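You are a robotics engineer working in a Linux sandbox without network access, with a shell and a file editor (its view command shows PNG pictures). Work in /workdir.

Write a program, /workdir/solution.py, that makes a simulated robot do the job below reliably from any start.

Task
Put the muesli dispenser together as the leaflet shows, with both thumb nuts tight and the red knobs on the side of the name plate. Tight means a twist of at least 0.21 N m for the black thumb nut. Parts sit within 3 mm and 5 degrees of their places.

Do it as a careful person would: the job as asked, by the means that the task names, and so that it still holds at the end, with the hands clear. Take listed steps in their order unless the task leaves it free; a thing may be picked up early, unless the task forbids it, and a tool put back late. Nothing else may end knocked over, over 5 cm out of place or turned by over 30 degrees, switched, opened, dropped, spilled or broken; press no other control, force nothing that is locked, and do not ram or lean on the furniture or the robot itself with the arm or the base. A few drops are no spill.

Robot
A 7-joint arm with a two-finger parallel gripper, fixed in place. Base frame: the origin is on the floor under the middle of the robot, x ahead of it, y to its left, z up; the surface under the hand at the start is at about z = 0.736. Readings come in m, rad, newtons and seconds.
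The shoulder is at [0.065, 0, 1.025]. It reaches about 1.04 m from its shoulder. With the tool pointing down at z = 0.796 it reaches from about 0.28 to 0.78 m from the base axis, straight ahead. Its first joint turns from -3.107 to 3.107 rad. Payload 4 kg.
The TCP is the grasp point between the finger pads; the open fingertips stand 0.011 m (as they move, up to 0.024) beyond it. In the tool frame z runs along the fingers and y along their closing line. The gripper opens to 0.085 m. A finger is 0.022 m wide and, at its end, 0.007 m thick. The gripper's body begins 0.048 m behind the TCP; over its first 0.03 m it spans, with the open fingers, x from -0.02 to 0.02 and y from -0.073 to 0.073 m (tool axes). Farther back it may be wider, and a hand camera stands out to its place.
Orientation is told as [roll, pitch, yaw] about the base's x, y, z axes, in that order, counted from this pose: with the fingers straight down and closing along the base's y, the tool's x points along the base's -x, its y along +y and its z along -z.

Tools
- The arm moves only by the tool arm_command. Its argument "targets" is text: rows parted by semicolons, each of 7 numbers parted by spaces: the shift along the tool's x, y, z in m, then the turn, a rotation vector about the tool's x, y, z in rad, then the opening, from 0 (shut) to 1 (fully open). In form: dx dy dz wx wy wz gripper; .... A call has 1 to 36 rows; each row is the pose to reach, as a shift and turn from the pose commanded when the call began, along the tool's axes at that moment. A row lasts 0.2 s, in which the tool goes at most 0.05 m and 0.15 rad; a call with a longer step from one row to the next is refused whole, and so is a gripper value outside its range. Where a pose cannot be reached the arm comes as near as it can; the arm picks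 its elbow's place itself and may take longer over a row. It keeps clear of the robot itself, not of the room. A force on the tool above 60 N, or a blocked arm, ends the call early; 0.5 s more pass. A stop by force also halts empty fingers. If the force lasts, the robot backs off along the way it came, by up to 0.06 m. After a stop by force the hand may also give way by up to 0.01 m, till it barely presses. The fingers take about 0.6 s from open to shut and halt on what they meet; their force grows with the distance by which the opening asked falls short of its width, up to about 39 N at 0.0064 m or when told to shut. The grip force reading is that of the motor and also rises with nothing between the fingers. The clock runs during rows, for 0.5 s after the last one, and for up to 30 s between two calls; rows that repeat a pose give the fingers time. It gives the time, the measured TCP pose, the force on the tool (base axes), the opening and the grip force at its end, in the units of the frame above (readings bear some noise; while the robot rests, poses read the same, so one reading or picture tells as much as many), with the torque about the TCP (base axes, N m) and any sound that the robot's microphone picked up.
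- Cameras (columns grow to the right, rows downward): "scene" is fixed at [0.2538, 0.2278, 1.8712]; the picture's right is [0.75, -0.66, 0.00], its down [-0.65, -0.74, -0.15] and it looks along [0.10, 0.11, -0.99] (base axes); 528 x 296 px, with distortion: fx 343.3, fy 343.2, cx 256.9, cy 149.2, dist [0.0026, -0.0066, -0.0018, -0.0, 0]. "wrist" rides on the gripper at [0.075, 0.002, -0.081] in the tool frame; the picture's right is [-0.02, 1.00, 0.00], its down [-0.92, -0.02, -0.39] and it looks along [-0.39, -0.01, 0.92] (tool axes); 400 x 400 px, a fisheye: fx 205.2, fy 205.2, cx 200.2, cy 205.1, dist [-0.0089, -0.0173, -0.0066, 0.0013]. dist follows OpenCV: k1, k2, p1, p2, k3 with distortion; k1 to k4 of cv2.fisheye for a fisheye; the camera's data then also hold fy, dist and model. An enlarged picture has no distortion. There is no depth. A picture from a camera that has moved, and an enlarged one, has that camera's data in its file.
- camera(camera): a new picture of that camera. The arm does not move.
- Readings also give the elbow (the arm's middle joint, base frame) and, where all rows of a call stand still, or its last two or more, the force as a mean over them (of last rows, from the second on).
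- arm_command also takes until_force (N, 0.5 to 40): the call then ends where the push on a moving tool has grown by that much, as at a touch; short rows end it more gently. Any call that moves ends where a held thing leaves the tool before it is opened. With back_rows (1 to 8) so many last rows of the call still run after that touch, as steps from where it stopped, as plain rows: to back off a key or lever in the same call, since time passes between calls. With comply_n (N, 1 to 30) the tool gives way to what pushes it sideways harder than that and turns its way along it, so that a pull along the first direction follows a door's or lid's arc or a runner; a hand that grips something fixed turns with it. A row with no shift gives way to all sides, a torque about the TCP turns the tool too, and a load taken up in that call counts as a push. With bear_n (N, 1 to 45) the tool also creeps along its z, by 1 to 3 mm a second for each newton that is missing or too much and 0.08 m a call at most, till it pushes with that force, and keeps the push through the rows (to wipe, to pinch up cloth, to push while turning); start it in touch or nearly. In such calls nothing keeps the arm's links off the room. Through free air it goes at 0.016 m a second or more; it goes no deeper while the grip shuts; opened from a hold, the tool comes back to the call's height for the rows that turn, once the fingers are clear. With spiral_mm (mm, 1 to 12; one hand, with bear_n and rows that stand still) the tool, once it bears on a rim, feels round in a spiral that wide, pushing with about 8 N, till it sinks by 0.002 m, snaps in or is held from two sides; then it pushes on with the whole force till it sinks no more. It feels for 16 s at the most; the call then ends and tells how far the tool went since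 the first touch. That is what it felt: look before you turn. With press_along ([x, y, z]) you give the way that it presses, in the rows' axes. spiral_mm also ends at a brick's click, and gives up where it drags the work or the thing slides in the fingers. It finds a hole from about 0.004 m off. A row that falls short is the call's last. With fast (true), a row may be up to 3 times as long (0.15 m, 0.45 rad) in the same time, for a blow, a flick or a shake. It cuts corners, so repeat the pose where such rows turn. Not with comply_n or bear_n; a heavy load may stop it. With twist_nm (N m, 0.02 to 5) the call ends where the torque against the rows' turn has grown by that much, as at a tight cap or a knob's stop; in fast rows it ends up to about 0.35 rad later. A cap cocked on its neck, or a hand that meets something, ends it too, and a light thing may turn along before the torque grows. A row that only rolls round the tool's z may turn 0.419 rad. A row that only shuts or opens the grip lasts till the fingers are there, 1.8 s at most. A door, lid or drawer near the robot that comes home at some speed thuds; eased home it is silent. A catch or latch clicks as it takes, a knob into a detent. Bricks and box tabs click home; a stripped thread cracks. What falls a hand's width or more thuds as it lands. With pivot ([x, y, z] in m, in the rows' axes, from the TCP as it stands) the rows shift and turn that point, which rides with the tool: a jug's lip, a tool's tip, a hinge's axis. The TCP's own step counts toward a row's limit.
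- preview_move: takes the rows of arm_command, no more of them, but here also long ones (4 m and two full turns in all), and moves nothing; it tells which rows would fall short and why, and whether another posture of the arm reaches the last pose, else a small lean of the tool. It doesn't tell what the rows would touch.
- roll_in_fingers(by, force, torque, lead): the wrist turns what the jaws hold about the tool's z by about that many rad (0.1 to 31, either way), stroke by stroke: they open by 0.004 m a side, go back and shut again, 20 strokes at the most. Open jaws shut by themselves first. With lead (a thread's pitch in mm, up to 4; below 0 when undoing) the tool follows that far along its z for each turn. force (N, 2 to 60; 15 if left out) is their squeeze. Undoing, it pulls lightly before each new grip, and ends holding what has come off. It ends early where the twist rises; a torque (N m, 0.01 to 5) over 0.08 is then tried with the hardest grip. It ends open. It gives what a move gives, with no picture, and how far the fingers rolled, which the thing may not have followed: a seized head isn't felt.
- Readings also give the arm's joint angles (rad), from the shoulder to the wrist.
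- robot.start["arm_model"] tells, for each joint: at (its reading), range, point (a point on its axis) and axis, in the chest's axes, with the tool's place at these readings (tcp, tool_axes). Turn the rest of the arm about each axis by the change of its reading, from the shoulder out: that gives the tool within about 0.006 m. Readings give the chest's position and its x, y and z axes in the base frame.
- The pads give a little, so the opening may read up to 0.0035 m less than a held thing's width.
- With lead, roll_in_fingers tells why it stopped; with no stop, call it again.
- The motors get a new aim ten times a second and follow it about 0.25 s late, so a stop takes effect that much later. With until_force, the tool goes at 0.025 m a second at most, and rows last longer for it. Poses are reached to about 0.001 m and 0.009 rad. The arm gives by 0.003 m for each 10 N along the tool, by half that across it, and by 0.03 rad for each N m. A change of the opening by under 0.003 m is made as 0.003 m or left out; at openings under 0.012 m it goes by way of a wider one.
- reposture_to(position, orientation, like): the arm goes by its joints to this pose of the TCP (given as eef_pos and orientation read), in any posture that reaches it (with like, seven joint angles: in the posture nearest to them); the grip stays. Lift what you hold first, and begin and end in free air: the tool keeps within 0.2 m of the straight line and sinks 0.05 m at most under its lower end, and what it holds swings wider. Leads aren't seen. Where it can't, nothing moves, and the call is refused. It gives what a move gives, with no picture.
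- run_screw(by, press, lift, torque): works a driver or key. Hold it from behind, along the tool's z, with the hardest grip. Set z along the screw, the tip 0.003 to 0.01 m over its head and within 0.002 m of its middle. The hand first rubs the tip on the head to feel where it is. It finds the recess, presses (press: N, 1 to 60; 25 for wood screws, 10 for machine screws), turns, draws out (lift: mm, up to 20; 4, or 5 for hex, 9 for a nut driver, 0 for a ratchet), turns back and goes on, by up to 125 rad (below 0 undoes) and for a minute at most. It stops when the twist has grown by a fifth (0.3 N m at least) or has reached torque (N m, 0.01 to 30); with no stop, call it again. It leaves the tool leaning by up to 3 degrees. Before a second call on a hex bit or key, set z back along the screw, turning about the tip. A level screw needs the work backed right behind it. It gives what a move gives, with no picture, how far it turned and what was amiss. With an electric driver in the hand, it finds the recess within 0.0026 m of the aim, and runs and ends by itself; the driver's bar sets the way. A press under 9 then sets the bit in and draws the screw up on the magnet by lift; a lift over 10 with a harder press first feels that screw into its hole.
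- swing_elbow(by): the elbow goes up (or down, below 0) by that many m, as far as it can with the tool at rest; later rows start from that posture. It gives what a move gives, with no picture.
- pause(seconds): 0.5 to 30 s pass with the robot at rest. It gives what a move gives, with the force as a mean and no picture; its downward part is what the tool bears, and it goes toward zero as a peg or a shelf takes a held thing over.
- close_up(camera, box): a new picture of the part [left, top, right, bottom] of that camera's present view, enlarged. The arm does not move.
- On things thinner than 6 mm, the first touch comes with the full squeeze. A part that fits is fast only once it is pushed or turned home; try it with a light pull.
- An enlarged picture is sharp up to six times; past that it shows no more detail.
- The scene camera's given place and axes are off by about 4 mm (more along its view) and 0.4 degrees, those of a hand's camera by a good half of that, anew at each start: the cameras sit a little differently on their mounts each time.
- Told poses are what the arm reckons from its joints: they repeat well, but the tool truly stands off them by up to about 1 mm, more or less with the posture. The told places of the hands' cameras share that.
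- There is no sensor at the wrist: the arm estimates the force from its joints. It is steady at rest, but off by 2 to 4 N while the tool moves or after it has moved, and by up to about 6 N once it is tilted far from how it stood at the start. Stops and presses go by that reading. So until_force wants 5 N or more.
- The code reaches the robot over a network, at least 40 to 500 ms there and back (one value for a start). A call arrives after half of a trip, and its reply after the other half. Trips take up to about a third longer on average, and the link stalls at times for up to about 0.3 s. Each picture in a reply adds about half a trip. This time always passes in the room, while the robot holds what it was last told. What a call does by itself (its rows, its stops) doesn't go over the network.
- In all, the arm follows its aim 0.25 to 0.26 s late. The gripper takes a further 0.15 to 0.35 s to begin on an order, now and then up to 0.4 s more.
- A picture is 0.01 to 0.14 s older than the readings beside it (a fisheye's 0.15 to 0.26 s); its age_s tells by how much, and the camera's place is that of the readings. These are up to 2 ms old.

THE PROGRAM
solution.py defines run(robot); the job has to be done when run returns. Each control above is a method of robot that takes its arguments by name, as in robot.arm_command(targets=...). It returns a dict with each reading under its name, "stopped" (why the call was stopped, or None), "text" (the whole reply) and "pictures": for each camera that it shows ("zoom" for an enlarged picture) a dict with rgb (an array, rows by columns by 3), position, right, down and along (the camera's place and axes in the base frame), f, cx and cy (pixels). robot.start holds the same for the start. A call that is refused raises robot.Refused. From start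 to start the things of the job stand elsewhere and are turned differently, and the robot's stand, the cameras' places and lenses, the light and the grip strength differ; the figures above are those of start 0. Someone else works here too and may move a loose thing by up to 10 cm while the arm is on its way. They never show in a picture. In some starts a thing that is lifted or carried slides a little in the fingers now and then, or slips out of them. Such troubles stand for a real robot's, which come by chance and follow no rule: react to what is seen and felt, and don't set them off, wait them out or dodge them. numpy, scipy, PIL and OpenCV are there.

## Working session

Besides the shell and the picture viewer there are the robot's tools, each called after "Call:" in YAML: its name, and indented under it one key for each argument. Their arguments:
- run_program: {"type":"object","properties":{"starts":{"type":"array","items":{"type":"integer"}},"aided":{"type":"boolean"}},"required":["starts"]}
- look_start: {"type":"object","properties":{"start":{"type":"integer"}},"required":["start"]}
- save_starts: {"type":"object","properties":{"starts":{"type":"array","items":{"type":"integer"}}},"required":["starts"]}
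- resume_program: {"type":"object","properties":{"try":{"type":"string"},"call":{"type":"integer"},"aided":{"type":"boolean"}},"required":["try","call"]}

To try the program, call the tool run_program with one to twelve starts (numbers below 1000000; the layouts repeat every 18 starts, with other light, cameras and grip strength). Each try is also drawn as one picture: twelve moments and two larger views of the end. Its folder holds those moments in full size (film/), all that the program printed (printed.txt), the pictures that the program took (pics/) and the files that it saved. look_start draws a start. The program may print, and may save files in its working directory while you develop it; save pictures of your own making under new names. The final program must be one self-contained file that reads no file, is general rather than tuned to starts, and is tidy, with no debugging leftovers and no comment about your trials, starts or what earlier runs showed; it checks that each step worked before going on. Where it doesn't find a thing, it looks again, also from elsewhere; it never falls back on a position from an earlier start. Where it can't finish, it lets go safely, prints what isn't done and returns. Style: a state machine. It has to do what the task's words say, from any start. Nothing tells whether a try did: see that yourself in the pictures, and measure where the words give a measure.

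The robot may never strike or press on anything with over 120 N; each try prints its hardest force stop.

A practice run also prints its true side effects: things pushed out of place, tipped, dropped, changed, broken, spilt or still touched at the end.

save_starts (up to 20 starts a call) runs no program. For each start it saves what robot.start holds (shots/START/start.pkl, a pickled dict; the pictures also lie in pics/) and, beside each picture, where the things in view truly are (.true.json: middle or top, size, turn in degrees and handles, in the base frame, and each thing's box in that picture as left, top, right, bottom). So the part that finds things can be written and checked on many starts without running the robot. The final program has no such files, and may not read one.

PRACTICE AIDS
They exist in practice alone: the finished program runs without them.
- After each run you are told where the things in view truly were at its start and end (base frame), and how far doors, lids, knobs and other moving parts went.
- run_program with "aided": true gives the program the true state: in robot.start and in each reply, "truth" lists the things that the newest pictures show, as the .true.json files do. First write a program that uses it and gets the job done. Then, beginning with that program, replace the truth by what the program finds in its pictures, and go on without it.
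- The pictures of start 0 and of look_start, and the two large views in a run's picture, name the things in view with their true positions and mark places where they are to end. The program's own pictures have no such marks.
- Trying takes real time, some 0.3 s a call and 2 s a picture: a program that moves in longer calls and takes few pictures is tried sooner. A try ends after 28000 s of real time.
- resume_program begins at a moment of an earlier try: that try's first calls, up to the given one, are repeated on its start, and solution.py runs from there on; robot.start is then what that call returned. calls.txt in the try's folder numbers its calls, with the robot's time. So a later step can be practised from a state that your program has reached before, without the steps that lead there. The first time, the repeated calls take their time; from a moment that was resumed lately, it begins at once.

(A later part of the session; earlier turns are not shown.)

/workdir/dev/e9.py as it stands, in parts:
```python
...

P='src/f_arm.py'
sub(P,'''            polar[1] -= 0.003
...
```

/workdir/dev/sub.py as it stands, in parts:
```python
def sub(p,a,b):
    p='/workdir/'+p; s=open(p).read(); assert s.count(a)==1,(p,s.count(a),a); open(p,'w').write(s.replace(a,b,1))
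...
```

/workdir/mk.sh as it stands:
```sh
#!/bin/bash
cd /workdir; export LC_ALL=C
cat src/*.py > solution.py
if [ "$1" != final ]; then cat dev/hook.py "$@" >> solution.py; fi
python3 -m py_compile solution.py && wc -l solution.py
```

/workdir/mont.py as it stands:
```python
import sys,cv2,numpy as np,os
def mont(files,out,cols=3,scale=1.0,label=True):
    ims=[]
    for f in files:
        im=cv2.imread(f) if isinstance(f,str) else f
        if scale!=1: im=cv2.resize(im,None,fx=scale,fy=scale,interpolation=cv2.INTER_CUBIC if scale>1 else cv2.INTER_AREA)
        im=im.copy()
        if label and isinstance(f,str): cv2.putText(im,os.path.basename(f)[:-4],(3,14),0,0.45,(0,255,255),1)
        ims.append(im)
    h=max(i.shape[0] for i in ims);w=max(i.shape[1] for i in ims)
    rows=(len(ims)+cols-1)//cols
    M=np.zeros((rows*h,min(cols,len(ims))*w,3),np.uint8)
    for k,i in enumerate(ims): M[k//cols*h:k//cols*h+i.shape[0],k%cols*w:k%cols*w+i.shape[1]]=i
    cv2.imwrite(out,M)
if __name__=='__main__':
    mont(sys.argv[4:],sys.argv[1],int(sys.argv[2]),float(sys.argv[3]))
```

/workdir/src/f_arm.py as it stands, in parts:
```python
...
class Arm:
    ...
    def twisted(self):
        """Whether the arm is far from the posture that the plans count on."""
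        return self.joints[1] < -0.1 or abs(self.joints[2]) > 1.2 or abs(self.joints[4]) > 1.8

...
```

```bash
cd /workdir && cat src/c_parts.py src/c_parts2.py dev/hook.py
```

```text
# ------------------------------------------------ the kit, in mm at full size

PLATE_TOP, POST_X, COLLAR_TOP, STUD_TOP = 13.3, 135.0, 130.7, 148.7
PLATE_HALF, RAIL_TOP = (155.0, 75.0), 21.0
PAN_SEAT, PAN_FLOOR, PAN_TOP = 14.0, 3.8, 18.0
TAB_X, TAB_TOP = 88.0, 32.0
DECK_TOP, WINDOW_X = 10.0, 58.0
NUT_TOP, NUT_FLATS = 16.0, 27.0
CHUTE_SHOULDER, CHUTE_AXLE, CHUTE_TOP = 28.0, 54.0, 90.0
WHEEL_AXLE = 18.3
HOPPER_FLANGE, HOPPER_TOP = 10.0, 136.0
LID_BRIM, LID_TOP = 8.0, 36.0
ALONG_Y = frame(rotation=turn([-math.pi / 2, 0, 0]))
SIDES = (-1, 1)


def base_shape():
    """The name plate is on the side of -y."""
    shape = Shape(5)
    shape.block(*np.outer(PLATE_HALF, SIDES), (0, PLATE_TOP), rounding=1)
    shape.block((-70, 70), (-75.5, -62), (1, PLATE_TOP + 0.3), RED)
    for side in SIDES:
        shape.block((-79.7, 79.7), (side * 56.5, side * 59.6), (PLATE_TOP, RAIL_TOP), DARK)
        shape.block((side * 111.5, side * 114.6), (-39.8, 39.8), (PLATE_TOP, RAIL_TOP), DARK)
        post = frame((side * POST_X, 0, 0))
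        shape.drum(9, (PLATE_TOP, COLLAR_TOP - 4), place=post)
        shape.drum(15, (COLLAR_TOP - 4, COLLAR_TOP), place=post, spacing=2)
        shape.drum(4, (COLLAR_TOP, STUD_TOP - 2), place=post, spacing=1.5)
        shape.drum(4, (STUD_TOP - 2, STUD_TOP), place=post, top_radius=3, spacing=2)
    return shape


def pan_shape():
    """The very rim mirrors the ground, so the pan is drawn a little smaller than it is."""
    shape = Shape(7, blur=2.0, glossy=True)
    for z, k in itertools.product((1.5, PAN_TOP - 1.5), (4, 12)):
        rim = np.roll(level(oblong(107.7, 52.7, 4.2), z), k, 0)
        shape.edge(rim[:8], radius=1.5, spacing=3)
        shape.edge(rim[7:9], radius=1.5)
    section = [(109.2, 1.5), (108.7, 0.4), (107.7, 0), (107, 0), (107, 17.6), (107.7, 18), (108.7, 17.6), (109.2, 16.5)]
    rings = np.array([level(oblong(half, half - 55, half - 103.5), z) for half, z in section])
    shape.solid(np.vstack([level(oblong(108, 53, 4), z) for z in (0, PAN_FLOOR)]), DARK)
    for k in range(4):
        for run in (np.arange(4 * k, 4 * k + 4), np.arange(4 * k - 1, 4 * k + 1)):
            shape.solid(rings[:, run].reshape(-1, 3), DARK)
    return shape


def grate_shape():
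    shape = Shape(3, blur=1.2)
    shape.solid(np.vstack([level(oblong(103.5, 48.5, 11), z) for z in (9.5, 11.5)]), PLAIN)
    shape.edge(level(oblong(102, 47.3, 11), 10.5), closed=True, radius=1.5, always=True)
    for side in SIDES:
        shape.block((side * (TAB_X - 1.5), side * (TAB_X + 1.5)), (-16, 16), (11, TAB_TOP - 0.6), rounding=0.7)
        for foot in SIDES:
            shape.drum(2.8, (0, 9), place=frame((side * 94.3, foot * 43.2, 0)), spacing=4)
        # The bars stand off centre, so each half is drawn for one of the two ways round.
        for x in np.arange(-93, 97, 9):
            shape.edge([(side * x, 0, 11), (side * x, side * 42, 11)], radius=1.0, always=True, spacing=42)
    return shape


def deck_shape():
    shape = Shape(4)
    height = (0.2, DECK_TOP - 0.3)
    shape.block((-34.2, 34.2), (-37.8, 37.8), height, RED)
    for side in SIDES:
        shape.block((side * 81.8, side * 99.7), (-37.8, 37.8), height, RED)
        shape.block((side * 99.7, side * 152.9), (-17.9, 17.9), height, RED)
        for rim in SIDES:
            shape.block((side * 34.2, side * 81.8), (rim * 23.8, rim * 37.8), height, RED)
        shape.drum(4.45, (DECK_TOP - 2, DECK_TOP - 0.25), DARK, frame((side * POST_X, 0, 0)), 4.45, 1.5)
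    return shape


def nut_shape():
    shape = Shape(1.5, blur=0.6)
    shape.drum(8, (0, 5), DARK)
    shape.prism(level(circle(14, 12), 5), level(circle(14, 12), NUT_TOP), DARK, upright((0, 0, 0), 15 * DEG))
    shape.edge(shape.corners[-12:], closed=True, always=True, spacing=2.4)
    for z in (0, NUT_TOP):
        shape.edge(level(circle(4.2), z), closed=True, always=True)
    return shape


def chute_shape():
    """The slots are in the walls at either end of y."""
    shape = Shape(2.5)
    floor = CHUTE_SHOULDER + 4
    shape.prism(level(oblong(20, 20), 0), level(oblong(23, 23), 16))
    shape.block((-23, 23), (-23, 23), (16, CHUTE_SHOULDER))
    shape.block((-29, 29), (-29, 29), (CHUTE_SHOULDER, floor))
    cheek = [(4.5, floor), (25, floor), (25, CHUTE_TOP), (7.4, CHUTE_TOP), (4.5, CHUTE_TOP - 5)]
    for side in SIDES:
        shape.block((side * 25, side * 29), (-29, 29), (floor, CHUTE_TOP))
        shape.block((-4.5, 4.5), (side * 25, side * 29), (floor, CHUTE_AXLE - 4))
        for half in SIDES:
            shape.prism(*[np.array([(half * x, side * y, z) for x, z in cheek]) for y in (25, 29)])
    return shape


def wheel_shape():
    """About the middle of the paddles; the knob is on the side of -y."""
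    shape = Shape(2.5)
    for k in range(3):
        shape.block((-20.5, 20.5), (-22, 22), (-1.55, 1.55), RED, frame(rotation=turn([0, k * math.pi / 3, 0])), 1.4)
    shape.drum(7, (-22, 22), RED, ALONG_Y)
    shape.drum(4, (-40, 34), PLAIN, ALONG_Y)
    shape.drum(14, (-43, -40), RED, ALONG_Y)
    shape.block((-4, 4), (-63.1, -42), (-14.1, 14.1), RED, rounding=3.6)
    return shape


def hopper_shape():
    shape = Shape(4, openings=((19.9, 0), (20.2, 13), (46, HOPPER_TOP)))
    shape.drum(23.6, (0, HOPPER_FLANGE), top_radius=24.4)
    shape.drum(31.1, (HOPPER_FLANGE, 14))
    shape.drum(26, (14, 51), top_radius=49.6)
    shape.drum(50, (52, HOPPER_TOP - 0.3))
    shape.drum(50.35, (51.3, 54.2), DARK)
    shape.drum(50.35, (128.9, HOPPER_TOP - 0.35), DARK)
    for radius, z, spacing in ((19.8, 0, 1.5), (20.1, 13, 1.5), (47, HOPPER_TOP, 5)):
        shape.edge(level(circle(radius, 72), z), closed=True, always=True, spacing=spacing)
    return shape


def lid_shape():
    shape = Shape(3)
    shape.drum(43.5, (0, LID_BRIM), top_radius=46, spacing=6)
    shape.drum(52.1, (LID_BRIM, 11))
    shape.drum(51.5, (11, 15.5), top_radius=11.5)
    shape.drum(11.9, (15.5, LID_TOP - 2), DARK, spacing=1.5)
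    shape.drum(11.9, (LID_TOP - 2, LID_TOP), DARK, top_radius=10, spacing=1.5)
    return shape


def leaflet_shape():
    """A board that leans back toward +y, taken as solid down to the table."""
    shape = Shape(12)
    profile = [(-104, 0), (-104, 4), (61, 287), (66, 284), (104, 0)]
    shape.solid(np.array([(x, y, z) for x in (-227, 227) for y, z in profile], float), WHITE)
    shape.edge([(-227, -104, 4), (227, -104, 4), (227, 61, 287), (-227, 61, 287)], closed=True, always=True)
    return shape


SHAPES = {"base": base_shape(), "pan": pan_shape(), "grate": grate_shape(), "deck": deck_shape(),
          "nut": nut_shape(), "chute": chute_shape(), "wheel": wheel_shape(), "hopper": hopper_shape(),
          "lid": lid_shape(), "leaflet": leaflet_shape()}


# ------------------------------------------------------------ the hand's form

FULL_OPENING = 0.0853
HAND_SHAPES = {}


def fingertip(opening):
    """How far the fingertips stand beyond the TCP: the linkage carries them out as it shuts."""
    return math.sqrt(0.0575 ** 2 - (0.037 - (FULL_OPENING - opening) / 2) ** 2) - 0.033


def hand_shape(opening):
    """Fingers, linkage, body, wrist and the boxes of the cameras, about the TCP."""
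    half, tip = opening / MM / 2, fingertip(opening) / MM
    swing = 0.8 * (1 - opening / FULL_OPENING)
    knuckle = np.array([30.6 + 31.5 * math.cos(swing) + 4.1 * math.sin(swing),
                        -83.5 + 31.5 * math.sin(swing) - 4.1 * math.cos(swing)])
    shape = Shape(7)

    def plate(outline, depth):
        for side in SIDES:
            shape.prism(*[np.array([(x, side * y, z) for y, z in outline]) for x in (-depth, depth)], HAND)

    plate([(half, tip), (half + 7.5, tip), (half + 7.5, tip - 37.5), (half, tip - 37.5)], 11)
    plate([(half + 7, tip - 5), (half + 13, tip - 7), (half + 14.5, tip - 38), (half + 7, tip - 38)], 7.5)
    plate([(half + 2, tip - 39), (half + 13, tip - 38), (half + 30, tip - 47), knuckle + (7, 0),
           knuckle + (2, -7), (10, -85), (6, -75)], 19.5)
    shape.block((-31, 31), (-43, 43), (-112, -68), HAND, rounding=12)
    shape.block((-16, 16), (-20, 20), (-80, -57), HAND)
    shape.drum(38, (-140, -85), HAND, spacing=10)
    shape.drum(42, (-350, -140), HAND, spacing=20)
    shape.block((30, 92), (-47, 47), (-152, -118), HAND)
    shape.block((-66, -30), (-25, 25), (-113, -66), HAND)
    shape.block((-18, 18), (-23, 23), (-16, 16), HAND, frame((86, 0, -93), turn([0, -0.43, 0])))
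    shape.block((30, 80), (-10, 10), (-115, -88), HAND)
    return shape


def hand_at(pose, opening):
    key = round(min(max(opening, 0), FULL_OPENING) / MM)
    if key not in HAND_SHAPES:
        HAND_SHAPES[key] = hand_shape(key * MM)
    return Body("hand", HAND_SHAPES[key], pose)



# ------------------------------------------------- how the parts are handled

X, Y = np.array([1.0, 0, 0]), np.array([0, 1.0, 0])


@dataclass
class Site:
    """A place on a part for the fingers, in mm. They may go on past the point by the room."""
    point: tuple
    closing: np.ndarray
    width: float
    room: float
    leans: tuple
    cost: float = 0.0
    approach: tuple = (0, 0, -1)
    far_side_cost: float = 0.0
    margin: float = 9


@dataclass
class Kind:
    """How a part is held and looked at, and the turns (degrees) after which it also lies still.

    It looks the same after each of `copies` turns about the axis; one that spins fits at any such turn.
    After the turns (degrees) and shifts (mm) that are called lookalikes it looks nearly the same.
    At least the share `plain` of its faces looks even. One that sags may tilt across the pads.
    """
    copies: int
    sights: tuple
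    sites: tuple = ()
    rests: tuple = ()
    most_tilt: float = 180
    spins: bool = False
    axis: tuple = (0, 0, 1)
    lookalikes: tuple = ()
    plain: float = 0.0
    sags: bool = False

    def likenesses(self):
        turns = np.outer(np.arange(self.copies) * 2 * math.pi / self.copies, self.axis)
        return np.array([frame(rotation=turn(vector)) for vector in turns])


def leans(most, step=10):
    return tuple(range(-most, most + 1, step))


def all_round(point, closing, width, room, angles, cost):
    """Sites for taking a part from the side or from below."""
    return tuple(Site(point, closing, width, room, (0,), cost, turn(closing * angle * DEG) @ -UP) for angle in angles)


KINDS = {
    "base": Kind(1, ((0, 0, 30, 150),)),
    "leaflet": Kind(1, ()),
    "pan": Kind(2, ((0, 0, 0, 130), (90, 0, 0, 75), (-90, 0, 0, 75)), (
        Site((0, 53.6, 12), Y, 2.6, 6.2, leans(40)),
        Site((108.5, 0, 12), X, 2.6, 6.2, leans(40), 1.0)), most_tilt=65, plain=0.45),
    "grate": Kind(2, ((0, 0, 0, 130), (85, 0, 5, 70), (-85, 0, 5, 70)), (
        Site((TAB_X, 0, 24), X, 3, 10, leans(50, 5), margin=6),),
        most_tilt=65, lookalikes=tuple((0, 0, 0, x, 0, 0) for x in (-14, -9, -5, 5, 9, 14)), sags=True),
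    "deck": Kind(2, ((0, 0, 0, 120), (POST_X - 5, 0, -10, 40), (5 - POST_X, 0, -10, 40)), (
        Site((0, 0, 6), X, 68.4, 4.3, leans(20)),
        Site((0, 0, 6), Y, 75.6, 4.3, leans(30), 0.6)), most_tilt=65, plain=0.5),
    "nut": Kind(12, ((0, 0, 0, 80), (0, 0, 4, 30)), (
        Site((0, 0, 10.5), X, NUT_FLATS, 8, leans(45, 5), margin=7),
        Site((0, 0, 10.5), X, NUT_FLATS, 8, leans(55, 11), 0.4, margin=3.5),
        Site((0, 0, 10.5), turn(UP * 15 * DEG) @ X, NUT_FLATS + 0.6, 8, leans(55, 11), 0.7, margin=3.5),
        Site((0, 0, 10.5), X, NUT_FLATS, 3.3, leans(45, 15), 0.2, UP),
        *all_round((0, 0, 10.5), X, NUT_FLATS, 7, (-90, 90), 0.2)), ((90, 0, 0), (180, 0, 0)), spins=True,
        lookalikes=((0, 0, 10), (0, 0, -10), (180, 0, 0)), plain=0.6),
    "chute": Kind(2, ((0, 0, 20, 110), (0, 0, 50, 60)), (
        Site((0, 0, 78), X, 58, 12, leans(60)),
        Site((0, 0, 78), Y, 58, 12, leans(60), 0.4),
        *all_round((0, 0, 55), X, 58, 3, range(75, 300, 15), 0.2),
        *all_round((0, 0, 48), Y, 58, 3, range(75, 300, 15), 0.4),
        Site((27, 0, 80), X, 3.9, 10, leans(45, 15), 1.2, margin=5)), ((90, 0, 0), (0, 90, 0), (180, 0, 0)),
        lookalikes=((0, 0, 90),), plain=0.3),
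    "wheel": Kind(2, ((0, 0, 0, 110), (0, -10, 0, 60)), (
        Site((0, -55.5, 3), X, 8, 12, leans(50), far_side_cost=0.4),
        *all_round((0, 0, 0), Y, 44, -5.5, range(-90, 90, 15), 1.0)), ((0, 60, 0), (0, -60, 0)),
        most_tilt=95, spins=True, axis=(0, 1, 0), lookalikes=((0, 60, 0), (0, -60, 0)), plain=0.1),
    "hopper": Kind(24, ((0, 0, 0, 130), (0, 0, 105, 75), (0, 0, 5, 50)), (
        Site((0, 48.5, 123), Y, 3, 13, leans(30)),
        Site((0, 48.5, 128), Y, 3, 10, leans(50, 5), 0.3),
        *all_round((0, 0, 11), Y, 62, 9, (-135, -120, -105, -90, 90, 105, 120, 135), 1.0)),
        ((90, 0, 0), (62.4, 0, 0), (180, 0, 0)), spins=True, plain=0.7, sags=True),
    "lid": Kind(24, ((0, 0, -40, 130), (0, 0, 5, 62)), (
        Site((0, 0, 27), Y, 23.8, 9.5, leans(50, 5)),), ((149, 0, 0), (180, 0, 0)), spins=True, plain=0.75),
}


def misfit(kind, pose, target):
    """Distance and angle between two poses of a part, leaving out turns that make no difference."""
    kind = KINDS[kind]
    if kind.spins:
        return gap_between(pose, target)[0], norm(shortest_turn(pose[:3, :3] @ kind.axis, target[:3, :3] @ kind.axis))
    return min((gap_between(like, target) for like in pose @ kind.likenesses()), key=lambda gap: gap[1])


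@dataclass
class Step:
    """A part goes to the seat (mm) on a support. It enters that far above, with that much play.

    Where the fingers have no room at the seat, they let go that much short of it.
    """
    name: str
    kind: str
    support: str
    seat: tuple
    entry: float
    play: float
    short: float = 0.0


# The pan goes in corner first and slides up to the rails there: shifts in mm, tilts in degrees.
CORNER_FIRST = ((3, 3, 19, 3.1, -1.6), (3, 3, 10.2, 3.1, -1.6), (-1, -1, 10.2, 3.1, -1.6), (-1, -1, 4.5, 0, 0))
# The ways in which the pan can stay up on the rails: lift in mm, tilts in degrees.
ON_RAILS = ((3.4, 3.8, 0), (3.4, -3.8, 0), (3.4, 0, 1.9), (3.4, 0, -1.9), (7, 0, 0))
# A wheel may go into its slots turned about its axle, where that helps the arm to reach.
WHEEL_TURNS = (0, 4, -4, 15, -15, 30, -30)
THREAD_PITCH, THREAD_TURN = 1.25, 37.0


def leaflet_steps():
    pair = (("left", -1), ("right", 1))
    steps = [Step("pan", "pan", "base", (0, 0, PAN_SEAT), 14, 2, 3.5),
             Step("grate", "grate", "pan", (0, 0, PAN_FLOOR), PAN_TOP - PAN_FLOOR, 2),
             Step("deck", "deck", "base", (0, 0, COLLAR_TOP), STUD_TOP - COLLAR_TOP, 1)]
    steps += [Step(f"{side} nut", "nut", "base", (x * POST_X, 0, COLLAR_TOP + DECK_TOP),
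                   STUD_TOP - COLLAR_TOP - DECK_TOP, 1) for side, x in pair]
    steps += [Step(f"{side} chute", "chute", "deck", (x * WINDOW_X, 0, DECK_TOP - CHUTE_SHOULDER),
                   CHUTE_SHOULDER, 1.5) for side, x in pair]
    steps += [Step(f"{side} wheel", "wheel", f"{side} chute", (0, 0, CHUTE_AXLE),
                   CHUTE_TOP - CHUTE_AXLE + WHEEL_AXLE, 1.5) for side, _ in pair]
    steps += [Step(f"{side} hopper", "hopper", f"{side} chute", (0, 0, CHUTE_TOP - HOPPER_FLANGE),
                   HOPPER_FLANGE, 1.4) for side, _ in pair]
    steps += [Step(f"{side} lid", "lid", f"{side} hopper", (0, 0, HOPPER_TOP - LID_BRIM),
                   LID_BRIM, 2) for side, _ in pair]
    return steps

# ================= development hooks (not part of the final program)
import pickle, time, traceback
np.set_printoptions(suppress=True, precision=1, linewidth=200)
_log = open('log.txt', 'w')
_S = dict(calls=0, truth={}, n=0, job=None, state='', rec=[], pics={}, known={}, inhand=None)
MOST_CALLS = 1500
MOST_TROUBLES = 8
class _Stop(BaseException): pass
def L(*a): print(*a, file=_log); _log.flush()
def _watch(truth):
    job = _S['job']
    for t in truth:
        k = t['name'].split()[-1]; c = np.array(t['centre']); _S['truth'].setdefault(k, []).append((_S['calls'], t))
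        known = _S['known'].setdefault(k, [])
        if job and job.load and job.load.kind == k and norm(job.held().centre - c) < 0.25 and all(norm(c - o) > 0.004 for o in known): continue
        if all(norm(c - o) > 0.004 for o in known):
            if job and job.grips and _S['state'] not in ('release', 'check', 'set_down', 'inspect'): L('## NEWPLACE', k, c * 1e3, 'yaw', t['yaw'], 'tilt', t['tilt'], 'call', _S['calls'])
            known.append(c)
class _R:
    def __init__(s, r): s.r = r; s.Refused = r.Refused; s.start = r.start
    def __getattr__(s, k):
        f = getattr(s.r, k)
        def g(**kw):
            _S['calls'] += 1
            if _S['calls'] > MOST_CALLS: raise _Stop()
            try: r = f(**kw)
            except s.r.Refused as e:
                L('   REFUSED', k, e); raise
            _watch(r.get('truth') or [])
            if 'eef_pos' in r:
                opts = {a: b for a, b in kw.items() if a not in ('targets', 'like', 'position', 'orientation')}
                extra = {a: b for a, b in r.items() if not a.startswith('stopped') and a not in ('time', 'eef_pos', 'orientation', 'wrist_force', 'mean force', 'torque', 'gripper_width', 'gripper_force', 'joint angles', 'elbow', 'stopped', 'text', 'pictures', 'truth', "joints allow a turn about the tool's z of", 'chest position', 'chest axes')}
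                q = r['joint angles']
                L('   c%d t%.0f %s' % (_S['calls'], r['time'], k[:4]), *opts.values(), np.array(r['eef_pos']) * 1e3, 'F', np.array(r['wrist_force']).round(), 'Tz %.2f' % r['torque'][2], 'w%.1f g%.0f' % (r['gripper_width'] * 1e3, r['gripper_force']), 'q3567', np.array([q[2], q[4], q[5], q[6]]), 'STOP ' + str(r['stopped'])[8:90] if r['stopped'] else '', 'EXTRA ' + str(extra)[:200] if extra else '')
            return r
        return g
def _overlay(v, b, others):
    im = np.ascontiguousarray(v.image[:, :, ::-1].astype('u1'))
    ol = Outline(v, b, others)
    if len(ol):
        ol.match(0.001); P, g, t, sp, _ = ol.misses(0.0004)
        for u, tt in zip(v.project(P)[0], t): cv2.circle(im, tuple(int(x) for x in u * 8), 6, (0, 200, 0) if tt > 0.12 else (255, 0, 255), -1, cv2.LINE_AA, 3)
    return im
def _true(b):
    c = [(n, t) for n, t in _S['truth'].get(b.kind, [])[-12:] if n >= _S['calls'] - 3]
    if not c: return ''
    mid = b.point(SHAPES[b.kind].centre)
    t = min(c[::-1], key=lambda e: norm(mid - e[1]['centre']) > 0.02)[1]
    return 'true %s tilt %s/%.1f yaw %.1f' % (((mid - t['centre']) * 1e3).round(1), t['tilt'], lean_of(b.pose) / DEG, wrap(yaw_of(b.pose) / DEG - t['yaw'], 360 / KINDS[b.kind].copies))
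_view_init = View.__init__
def _vi(s, picture, lens, hand):
    _view_init(s, picture, lens, hand); s.call = _S['calls']
    if lens.name != 'above':
        _S['pics'][s.call] = dict({k: v for k, v in picture.items() if k != 'rgb'}, png=cv2.imencode('.png', picture['rgb'])[1], tool=hand.pose, width=_S['job'].arm.opening, cam=lens.name, truth=[t for v in _S['truth'].values() for n, t in v[-6:] if n >= _S['calls'] - 3])
View.__init__ = _vi
_fit_init = Fit.__init__
def _fi(s, body, views, others, *a, **k):
    _fit_init(s, body, views, others, *a, **k); s._views, s._others, s._from, s._free = list(views), others, body.pose, tuple(a[1])
Fit.__init__ = _fi
def _show(tag, s):
    d = inverse(s._from) @ s.body.pose
    L('  %s%d %s %.2f/%d moved' % (tag, _S['n'], s.body.kind, s.share, s.count), d[:3, 3] * 1e3, turn_vector(d[:3, :3]) / DEG, _true(s.body), {LOOSE: 'LOOSE'}.get(s._free, ''))
    if s._views: cv2.imwrite('f%03d.jpg' % _S['n'], np.hstack([_overlay(v, s.body, s._others) for v in s._views[-3:]]), [1, 88])
    _S['n'] += 1
def _wrap(name):
    f = getattr(Job, name)
    def g(s, *a):
        fit = f(s, *a); _show(name, fit); return fit
    setattr(Job, name, g)
for _n in ('fit_stand', 'fit_part', 'fit_load', 'fit_seated'): _wrap(_n)
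_find = Job.find
def _fd(s, kind, chart):
    t0 = time.process_time(); found = _find(s, kind, chart)
    for fit in found:
        L('  found', kind, fit.body.centre * 1e3, 'lean %.0f share %.2f cpu %.0f' % (lean_of(fit.body.pose) / DEG, fit.share, time.process_time() - t0))
        if s.attempts: _show('find', fit)
    return found
Job.find = _fd
_measure = Job.measure
def _me(s):
    g = s.gripped; h = _measure(s); off = inverse(s.aim()) @ s.held().pose
    L('  OFF', off[:3, 3] * 1e3, turn_vector(off[:3, :3]) / DEG, 'SLID' if s.gripped is not g else ''); return h
Job.measure = _me
def _b(b): return b and (b.kind, b.pose, b.size)
def _enter(s, state):
    _S['job'] = s; _S['state'] = state.__name__; r = s.room
    L('== %s [%s] call %d cpu %.0f' % (state.__name__, s.steps[0].name if s.steps else '', _S['calls'], time.process_time()))
    _S['rec'].append(dict(state=state.__name__, call=_S['calls'], left=len(s.steps), table=r.table, stand=_b(r.stand), leaflet=_b(r.leaflet), loose=[_b(b) for b in r.loose], load=_b(s.load), gripped=s.gripped, pinch=s.errand and s.grip.pinch, built=dict(s.built), error=s.arm.lenses['wrist'].error, mount=s.arm.mount, focus=s.focus, ground=s.arm.lenses["wrist"].ground, top=r.known_top))
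    if state.__name__ == 'approach': L('  grip', s.part.kind, 'cost %.2f w %.1f' % (s.grip.cost, s.grip.width * 1e3), 'polar %s' % (polar_of(s.part.pose @ s.grip.pose) / (DEG, MM, MM, DEG, DEG, DEG)).round(), 'ASIDE' if s.errand.spot is not None else '')
    name = s.steps and s.step.name
    if state.__name__ == 'accept':
        off = inverse(s.seat()) @ s.wanted()[0].pose; L('  ACCEPT', name, off[:3, 3] * 1e3, 'askew %.1f' % (misfit(s.step.kind, s.wanted()[0].pose, s.seat())[1] / DEG))
    try: return state()
    except Exception as e:
        L('!! TROUBLE', state.__name__, name, e); _S['troubles'] = _S.get('troubles', 0) + 1
        if _S['troubles'] >= MOST_TROUBLES: s.attempts = 99
        raise
Job.enter = _enter
_run = run
def run(robot):
    t0 = time.time(); _watch(robot.start.get('truth') or [])
    try: _run(_R(robot))
    except (Exception, _Stop): L(traceback.format_exc()); print(traceback.format_exc()[-300:])
    L('END real %.0f' % (time.time() - t0))
    pickle.dump(dict(rec=_S['rec'], pics=_S['pics'], truth=_S['truth']), open('rec.pkl', 'wb'))
```

```bash
cd /workdir && cat src/e_search.py && cat dev/rp.py dev/pl.py dev/lib.py dev/sub.py
```

```text
# -------------------------------------------------------------------- search

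CELL, LAYER, BINS, CHART_BYTES = 2.5 * MM, 6 * MM, 16, 70e6


def edge_channels(image):
    """Edge strength by direction: toward lighter, toward redder, and of either sign."""
    light = image.mean(2) + 25
    redness = (image[..., 0] - image[..., 1:].mean(2)) / light
    off = wrap(np.arange(256) * 2 * math.pi / 256 - np.arange(BINS)[:, None] * 2 * math.pi / BINS)
    lobes = np.clip(1.5 - np.abs(off) / (18 * DEG), 0, 1).astype(np.float32)
    either = lobes.reshape(2, BINS // 2, -1).max(0)
    for field, half, directions in ((np.log(light), 0.25, lobes), (redness, 0.1, lobes), (np.log(light), 0.06, either)):
        size, angle = cv2.cartToPolar(*[cv2.Sobel(field, cv2.CV_32F, dx, 1 - dx, scale=0.25) for dx in (1, 0)])
        size, angle = np.maximum(size - 0.03, 0), (angle * 128 / math.pi).astype(int) % 256
        for lobe in directions:
            channel = (lobe[angle] * (255 * size / (size + half))).astype(np.uint8)
            yield cv2.GaussianBlur(cv2.dilate(channel, np.ones((3, 3))), (0, 0), 1.0)


class Sheet:
    """The edges in a view, redrawn as if the camera looked straight down."""

    def __init__(self, view, table):
        self.eye = view.pose[:3, 3]
        self.step = CELL / 2 / (self.eye[2] - table)
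        corners = view.rays(np.array([(0, 0), (1, 0), (0, 1), (1, 1)]) * view.limits)
        corners = np.clip(corners[:, :2] / np.maximum(-corners[:, 2:], 0.1), -1, 1)
        self.low = corners.min(0)
        across = np.stack(np.meshgrid(*[np.arange(a, b + self.step, self.step)
                                        for a, b in zip(self.low, corners.max(0))]), -1)
        pixels = view.project(self.eye + np.dstack([across, -np.ones(across.shape[:2])]))[0]
        sparse = pixels[::4, ::4]
        free = view.first_hits(sparse.reshape(-1, 2), [view.hand])[1].reshape(sparse.shape[:2]) != HAND
        free = cv2.resize(cv2.erode(free.astype(np.uint8), np.ones((5, 5))), pixels.shape[1::-1])
        weight = (free * view.shows(pixels) * np.exp(-(across ** 2).sum(2) / 0.12)).astype(np.float32)
        shrink = functools.partial(cv2.resize, dsize=None, fx=0.7, fy=0.7)
        self.weight, self.channels = shrink(weight), np.array(list(map(shrink, edge_channels(view.colours(pixels)))))
        self.low, self.step = self.low + 0.2 * self.step, self.step / 0.7


class Chart:
    """Edges over a part of the table, gathered from several views for any height."""

    def __init__(self, sheets, table, middle, radius):
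        self.sheets, self.table, self.layers = sheets, table, {}
        self.axes = [np.arange(value - radius, value + radius, CELL) for value in middle[:2]]
        self.cells = len(self.axes[1]), len(self.axes[0])

    def layer(self, number, channel):
        """One channel at one height. They are made eight at a time, and the oldest are dropped."""
        key = number, channel // 8
        if key not in self.layers:
            if len(self.layers) * 8 * math.prod(self.cells) > CHART_BYTES:
                del self.layers[next(iter(self.layers))]
            total, weights = np.zeros((8, *self.cells), np.float32), np.full(self.cells, 1e-9, np.float32)
            for sheet in self.sheets:
                drop = max(sheet.eye[2] - self.table - number * LAYER, 0.01)
                x, y = [np.rint(((axis - eye) / drop - low) / sheet.step).astype(int)
                        for axis, eye, low in zip(self.axes, sheet.eye, sheet.low)]
                rows = slice(*np.searchsorted(y, (0, sheet.weight.shape[0])))
                columns = slice(*np.searchsorted(x, (0, sheet.weight.shape[1])))
                weight = sheet.weight[y[rows]][:, x[columns]]
                total[:, rows, columns] += sheet.channels[8 * key[1]:][:8, y[rows]][:, :, x[columns]] * weight
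                weights[rows, columns] += weight
            self.layers[key] = (total / weights).astype(np.uint8)
        self.layers[key] = self.layers.pop(key)
        return self.layers[key][channel % 8]

    def scores(self, points, bins, lighter, redder):
        """For each cell, how well edge points agree with the chart when set off from that cell."""
        signed = (bins + BINS // 2 * (lighter + redder < 0)) % BINS
        channels = np.where(lighter != 0, signed, np.where(redder != 0, BINS + signed, 2 * BINS + bins % (BINS // 2)))
        total, (height, width) = np.zeros(self.cells, np.uint16), self.cells
        for (x, y, z), channel in zip(np.rint(points / (CELL, CELL, LAYER)).astype(int), channels):
            if abs(x) < width and abs(y) < height:
                total[max(-y, 0):height - y, max(-x, 0):width - x] += \
                    self.layer(z, channel)[max(y, 0):height + y, max(x, 0):width + x]
        return total / np.float32(255 * len(points))

    def places(self, body, count, taken=(), anywhere=0, yaws=None, heights=(0.0,)):
        """For each height the likeliest places, with their scores, of a body that is given resting at the origin.

        So many of them lie beside the bodies that have taken some of the table, and so many more anywhere.
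        """
        above = {"rgb": np.zeros((600, 600, 3)), "position": 2 * UP, "right": (1, 0, 0), "down": (0, -1, 0),
                 "along": -UP, "f": 2000, "cx": 300, "cy": 300}
        outline = Outline(View(above, Lens("above", above), hand_at(frame(9 * UP), 0)), body, [])
        points = body.point(outline.local)
        pick = np.flatnonzero(points[:, 2] < (0.09 if body.kind == "leaflet" else 0.15))
        pick = np.random.default_rng(0).permutation(pick)
        pick = pick[np.argsort(np.arange(len(pick)) / (1 + 2 * np.abs(outline.lighter + outline.redder)[pick]))][:90]
        angles = np.arctan2(-outline.normals[pick, 1], outline.normals[pick, 0])
        found = []
        for height in heights:
            best, best_yaw = np.zeros(self.cells, np.float32), np.zeros(self.cells, np.float32)
            for yaw in yaws_for(body) if yaws is None else yaws:
                bins = np.rint((angles + yaw) * BINS / (2 * math.pi)).astype(int)
                scores = self.scores(carry(upright(UP * height, yaw), points[pick]), bins,
                                     outline.lighter[pick], outline.redder[pick])
                best_yaw[scores > best] = yaw
                best = np.maximum(best, scores)
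            for number in range(anywhere + count):
                for other in taken if number == anywhere else ():
                    cells = (other.corners()[:, :2] - (self.axes[0][0], self.axes[1][0])) / CELL
                    cv2.fillConvexPoly(best, cv2.convexHull(cells.astype(np.int32)), 0)
                row, column = np.unravel_index(best.argmax(), best.shape)
                pose = upright((self.axes[0][column], self.axes[1][row], self.table + height), best_yaw[row, column])
                found.append((float(best[row, column]), body.at(pose @ body.pose)))
                cv2.circle(best, (int(column), int(row)), 4, 0, -1)
        return found


ON_TABLE = (5 * MM, 5 * MM, 0.3 * MM, 0, 0, 0.1, 0)
LOOSE = (5 * MM, 5 * MM, 6 * MM, 0.12, 0.12, 0.12, 0)
SEATED = (1 * MM, 1 * MM, 0.3 * MM, 0.2 * DEG, 0.2 * DEG, 1 * DEG, 0)
SEEN, SURE = 0.5, 0.72


def resting(body, turn_by=(0, 0, 0)):
    """The body after that turn (degrees), lying over the origin."""
    body = body.at(frame(rotation=turn(np.array(turn_by) * DEG)))
    return body.at(shifted(body.pose, (*-body.centre[:2], -body.bottom)))


def rest_poses(body):
    return [resting(body, turn_by) for turn_by in ((0, 0, 0), *KINDS[body.kind].rests)]


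def lookalikes(body):
    about = body.seat(body.shape.centre)
    changes = [frame(np.array(change[3:] or (0, 0, 0)) * MM, turn(np.array(change[:3]) * DEG))
               for change in KINDS[body.kind].lookalikes]
    return [body] + [body.at(about @ change @ inverse(about) @ body.pose) for change in changes]


def tilted_poses(body):
    """The body in all the tilts in which it may lean on something."""
    kind, step = KINDS[body.kind], np.clip(1.2 / body.reach, 9, 22.5)
    span = 360 / kind.copies if kind.axis[2] else 360
    return [resting(body, (tilt * math.cos(side), tilt * math.sin(side), 0))
            for tilt in np.arange(step, kind.most_tilt, step)
            for side in np.linspace(0, span * DEG, math.ceil(span * math.sin(tilt * DEG) / step), endpoint=False)]


def nearest_views(views, body, count):
    skin = body.skin()[::5]
    views = [view for view in views if view.shows(view.project(skin)[0]).mean() > 0.25]
    return sorted(views, key=lambda view: norm((view.pose[:3, 3] - body.centre)[:2]))[:count]


def yaws_for(body):
    """Turns about the vertical that are worth telling apart."""
    kind = KINDS[body.kind]
    copies = kind.copies if abs(body.pose[2, :3] @ kind.axis) > 0.99 else 1
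    if copies > 4:
        return [0.0]
    return np.arange(0, 2 * math.pi / copies, 2 * CELL / np.linalg.norm(body.corners()[:, :2], axis=1).max())


def plainness(body, views, others):
    """The share of a body's faces that the views show as even and in the colour of their paint."""
    agree = [False] * 10
    for outline in outlines_of(body, views, others, 1 * MM):
        view = outline.view
        edges, depth = view.project(body.point(outline.local))
        step = max(view.focal / np.median(depth) * MM, 1)
        corners = view.project(body.corners())[0]
        pixels = np.stack(np.meshgrid(*np.linspace(corners.min(0), corners.max(0), 24).T), -1).reshape(-1, 2)
        own, paint = view.first_hits(pixels, [body])
        inside = view.shows(pixels) & (own < view.first_hits(pixels, others + [view.hand])[0])
        inside &= np.linalg.norm(pixels[:, None] - edges, axis=2).min(1) > 2.5 * step
        colours = view.colours(pixels[:, None] + circle(1.5 * step, 4))
        light = colours.mean(2) + 25
        red, green, blue = ((colours.mean(1) + 10) / (view.lens.ground + 10)).T
        painted = ((red > 1.4 * blue) == (paint == RED)) & ((paint != DARK) | (green < 0.75))
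        agree.extend((painted & (np.ptp(light, axis=1) < 0.2 * light.mean(1)))[inside])
    return np.mean(agree)


def best_fits(places, views, others, freedom=ON_TABLE, most=7):
    """The likeliest free places of a body tried against the views: the fits that hold, with their merits.

    A loose body is one that lies or leans on another.
    """
    gap, widest = (8 * MM, 8 * MM) if freedom == LOOSE else (math.inf, 5 * MM)
    places = (place for place in sorted(places, key=lambda place: -place[0])
              if place[0] > 0.2 and -6 * MM < clearance(place[1], others) < gap)
    fits = []
    for score, body in itertools.islice(places, most):
        chosen = nearest_views(views, body, 4 if body.reach < 0.16 else 6)
        fit = Fit(body, chosen, others, frame(body.centre), freedom, widest, 2 * MM)
        if fit.share > SEEN and plainness(fit.body, chosen, others) >= KINDS[body.kind].plain:
            fit.share -= 0.2 * (len(chosen) == 1)
            fits.append((score + fit.share, fit))
    return fits


def best_body(places, views, others, freedom):
    fits = best_fits(places, views, others, freedom, 3)
    return max(fits, key=lambda pair: pair[0])[1].body if fits else None


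def share_seen(body, views, others):
    """How much of a body's outline the views show about where it is thought to be."""
    return Fit(body, views, others, body.pose, SEATED, 2.5 * MM, 1.5 * MM).share
from lib import *
def job_at(name,step,k=0,state='plan'):
    R=Rec(name); steps=leaflet_steps(); left=len(steps)-[s.name for s in steps].index(step)
    r=[x for x in R.rec if x['state']==state and x['left']==left][k]
    j=Job.__new__(Job); j.room=room=Room(r['table']); room.stand=B(r['stand']); room.leaflet=B(r['leaflet']); room.loose=[B(b) for b in r['loose']]; room.known_top=r['top']
    j.built=r['built']; j.steps=steps[-left:]; j.mirages=[]; j.focus=r['focus']; j.attempts=0; j.anchor=room.stand.pose
    for s in steps:
        if s.name in j.built: room.stand=room.stand.joined(Body(s.kind,SHAPES[s.kind],room.stand.pose@j.built[s.name],room.stand.size))
    j.grips={k:grips_for(k,room.stand.size) for k in KINDS}; j.R=R; j.r=r
    return j
def pol(p): return (polar_of(p)/(DEG,MM,MM,DEG,DEG,DEG)).round()
def why(j,part,rise,grips,ob):
    from collections import Counter
    c=Counter()
    for g in grips:
        for pose in part.pose@KINDS[part.kind].likenesses():
            t=pose@g.pose
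            if awkwardness(t)==math.inf: continue
            if joints_for(t) is None or joints_for(raised(t,rise)) is None: c['reach']+=1
            elif max(strain(t),strain(raised(t,rise)))==math.inf: c['strain']+=1
            elif j.room.free_space(t,g.gape,[],limit=0.01)<MM: c['table']+=1
            else: c[','.join(sorted({b.kind for b in ob for h in (0,0.03,0.06,0.085) if j.room.free_space(raised(t,h),g.gape,[b],limit=0.01)<MM})) or 'ok']+=1
    return dict(c)
if __name__=='__main__':
    j=job_at(sys.argv[1],sys.argv[2],int(sys.argv[3]) if len(sys.argv)>3 else 0)
    print('seat',bearing_of(j.seat()[:3,3]))
    for p in j.wanted():
        ob=j.room.bodies(but=p); G=j.grips[p.kind]
        print(p.kind,p.centre,'r %.3f lean %.0f'%(bearing_of(p.centre)[1],lean_of(p.pose)/DEG),'rests',j.room.rests(p),why(j,p,APPROACH,G,ob))
    print('goal',why(j,p.at(j.seat()),j.entry,G,ob),[(round(g.cost,1),pol(j.room.stance(g,p.at(j.seat()),j.entry,ob)[1]@g.pose)[3:]) for g in j.room.workable(p.at(j.seat()),j.entry,ranked(G,p.kind,j.seat()),ob,30)])
    t0=time.time(); e=next(filter(None,j.errands(j.wanted())),None); print(e and (pol(e.part.pose@e.grip.pose),e.spot is not None and (e.spot[:3,3],pol(e.spot@e.grip.pose))),time.time()-t0)
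from lib import *
import json
def layout(n):
    T={}
    for f in glob.glob(f'/workdir/shots/{n}/pics/*.true.json'):
        d=json.load(open(f)); d=d if isinstance(d,list) else d['things']
        for t in d: T[(t['name'],tuple(t['centre']))]=t
    T=list(T.values()); base=truth_body([t for t in T if 'base' in t['name']][0])
    room=Room(base.position[2]); room.stand=base
    for t in T:
        if 'leaf' in t['name']: room.leaflet=truth_body(t,z0=room.table)
        elif 'base' not in t['name']: room.loose.append(truth_body(t,base.size,room.table))
    if room.leaflet is None:
        for f in glob.glob(f'/workdir/runs/00[67]_start{n}/data.pkl'):
            for p in pickle.load(open(f,'rb'))['pics']:
                for t in p['truth'] or []:
                    if 'leaf' in t['name']: room.leaflet=truth_body(t,z0=room.table)
    return room
if __name__=='__main__':
  for n in map(int,sys.argv[1:]):
    room=layout(n); built={'base':np.eye(4)}; out=[]; t0=time.time(); sc=room.stand.size*MM
    for st in leaflet_steps():
        built[st.name]=built[st.support]@frame(np.array(st.seat)*sc); seat=room.stand.pose@built[st.name]
        grips=grips_for(st.kind,room.stand.size); rise=st.entry*sc+4*MM
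        parts=[p for p in room.loose if p.kind==st.kind]
        ok=next(filter(None,([q for q in [(room.transfer(p,seat@frame(UP*st.short*sc,turn(Y*a*DEG)),rise,grips),p) for p in parts] if q[0]] for a in (WHEEL_TURNS if st.kind=="wheel" else (0,)))),[])
        if ok:
            pl,part=min(ok,key=lambda p:p[0][0]); tool=pl[2]@pl[1].pose; load=part.at(inverse(pl[1].pose)); room.loose.remove(part)
            r=room.route(raised(tool,APPROACH),within_reach(raised(pl[3]@pl[1].pose,rise+HOVER)),pl[1].width,load)
            out.append('%s %.1f/%d%s'%(st.kind[:2],pl[0],round(180-lean_of(tool)/DEG),'' if r else 'NOROUTE'))
        elif parts:
            part=parts[0]; ob=room.bodies(but=part); room.loose.remove(part)
            out.append('%s NO(%d,%d)'%(st.kind[:2].upper(),sum(room.stance(g,part,APPROACH,ob)[1] is not None for g in grips),sum(room.stance(g,part.at(seat),rise,ob)[1] is not None for g in grips)))
        else: out.append('-')
        room.stand=room.stand.joined(Body(st.kind,SHAPES[st.kind],seat,room.stand.size))
    print(n,'L' if room.leaflet else ' ',' '.join(out),'t%.0f'%(time.time()-t0),flush=True)
import glob,pickle,sys,time,os
os.environ.setdefault('OPENBLAS_NUM_THREADS','1')
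sys.path.insert(0,'/workdir')
from mont import mont
for f in sorted(glob.glob('/workdir/src/*.py')): exec(compile(open(f).read(),f,'exec'))
np.set_printoptions(suppress=True,precision=3,linewidth=200)
def overlay(v,bodies,others=(),k=1.5,dist=0.001):
    im=cv2.resize(v.image[:,:,::-1].astype('u1'),None,fx=k,fy=k,interpolation=cv2.INTER_CUBIC)
    for b in bodies:
        ol=Outline(v,b,[o for o in list(bodies)+list(others) if o is not b])
        if len(ol):
            ol.match(dist); P,g,t,sp,_=ol.misses(dist*0.4)
            for u,tt in zip(v.project(P)[0],t): cv2.circle(im,tuple(int(x) for x in ((u+0.5)*k-0.5)*8),8,(0,200,0) if tt>0.12 else (255,0,255),-1,cv2.LINE_AA,3)
    return im
def truth_body(t,size=None,z0=None):
    k=t['name'].split()[-1]; L=dict(base=310,pan=220,grate=208,deck=306,chute=58,wheel=41,hopper=100,lid=104,nut=28,leaflet=455)[k]
    b=Body(k,SHAPES[k],upright([*t['centre'][:2],z0 or t['foot_top_z'][0]],t['yaw']*DEG),size or t['size'][0]/L/MM)
    if k=='wheel': b.pose=b.seat((0,13,18.3))
    return b
class Rec:
    def __init__(s,name):
        d=pickle.load(open(f'/workdir/runs/{name}/rec.pkl','rb')); s.rec=d['rec']; s.pics=d['pics']; s.d=d
        s.lens=Lens('wrist',{}); s.lens.error=s.rec[-1]['error']; s.lens.ground=np.median([np.median(v.image[::8,::8],(0,1)) for v in s.views('survey')],0)
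    def view(s,c):
        p=s.pics[c]; v=View(dict(p,rgb=cv2.imdecode(p['png'],1)),s.lens if p['cam']=='wrist' else Lens('scene',{}),hand_at(p['tool'],p['width'])); v.call=c; return v
    def views(s,state,k=0):
        i=[j for j,r in enumerate(s.rec) if r['state']==state][k]; hi=s.rec[i+1]['call'] if i+1<len(s.rec) else 1e9
        return [s.view(c) for c in s.pics if s.rec[i]['call']<c<=hi]
    def at(s,state,k=0): return [r for r in s.rec if r['state']==state][k]
def B(t): return t and Body(t[0],SHAPES[t[0]],t[1],t[2])
def sub(p,a,b):
    p='/workdir/'+p; s=open(p).read(); assert s.count(a)==1,(p,s.count(a),a); open(p,'w').write(s.replace(a,b,1))
def between(p,a,b,new):
    p='/workdir/'+p; s=open(p).read(); i=s.index(a); j=s.index(b,i+1) if b else len(s); open(p,'w').write(s[:i]+new+s[j:])
```

```bash
cd /workdir/dev && cat > e11.py <<'E'
from sub import *
sub('src/f_arm.py','or abs(self.joints[4]) > 1.8','or abs(self.joints[4]) > 1.8 and self.joints[5] < 0')
sub('src/c_parts2.py','most_tilt=65, plain=0.5)','most_tilt=65, plain=0.35)')
E
python3 e11.py; (timeout 500 python3 rp.py 017_start115 "right nut" 0 2>&1 | cut -c1-400) & (timeout 500 python3 pl.py 16 7 2>&1); wait
```

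```text
16 L pa 0.6/0 gr 1.7/40 de 0.2/0 nu 0.5/0 nu 0.6/0 ch 0.0/0 ch 0.0/0 WH NO(6,1) WH NO(0,1) ho 0.0/0 ho 0.2/10 li 0.2/0 li 0.2/0 t17
seat (-0.24754718761904806, 0.45132415921367214)
nut [ 0.681 -0.526  0.74 ] r 0.814 lean 0 rests True {'leaflet': 46, 'chute,leaflet': 104, 'chute': 12, 'reach': 780, 'strain': 26, 'table': 8, 'chute,hopper': 8}
goal {'reach': 28, 'strain': 142, 'ok': 808, 'base': 6} [(0.0, array([ 0., -0.,  4.])), (0.0, array([ 0., -0.,  4.])), (0.0, array([ 0., -5.,  4.])), (0.0, array([ 0., -5.,  4.])), (0.0, array([-0.,  5.,  4.])), (0.0, array([-0.,  5.,  4.])), (0.0, array([  1., -10.,   4.])), (0.0, array([  1., -10.,   4.])), (0.0, array([  1., -15.,   4.])), (0.0, array([  1., -15.,   4.])), (0.0, array([-1., 10.
(array([-42., 701., 814.,   0.,   0., -49.]), (array([ 0.262, -0.345,  0.732]), array([-60., 400., 814.,   0.,   0.,  -0.]))) 2.7956314086914062
7 L pa 0.7/0 gr 1.8/40 de 0.3/0 nu 0.5/0 NU NO(0,80) ch 0.1/0 ch 0.2/0 wh 0.8/0 WH NO(9,1) ho 0.0/0 ho 0.4/20 li 0.2/0 li 0.1/0 t18
```

```bash
cd /workdir && ./mk.sh
```

```text
2353 solution.py
```

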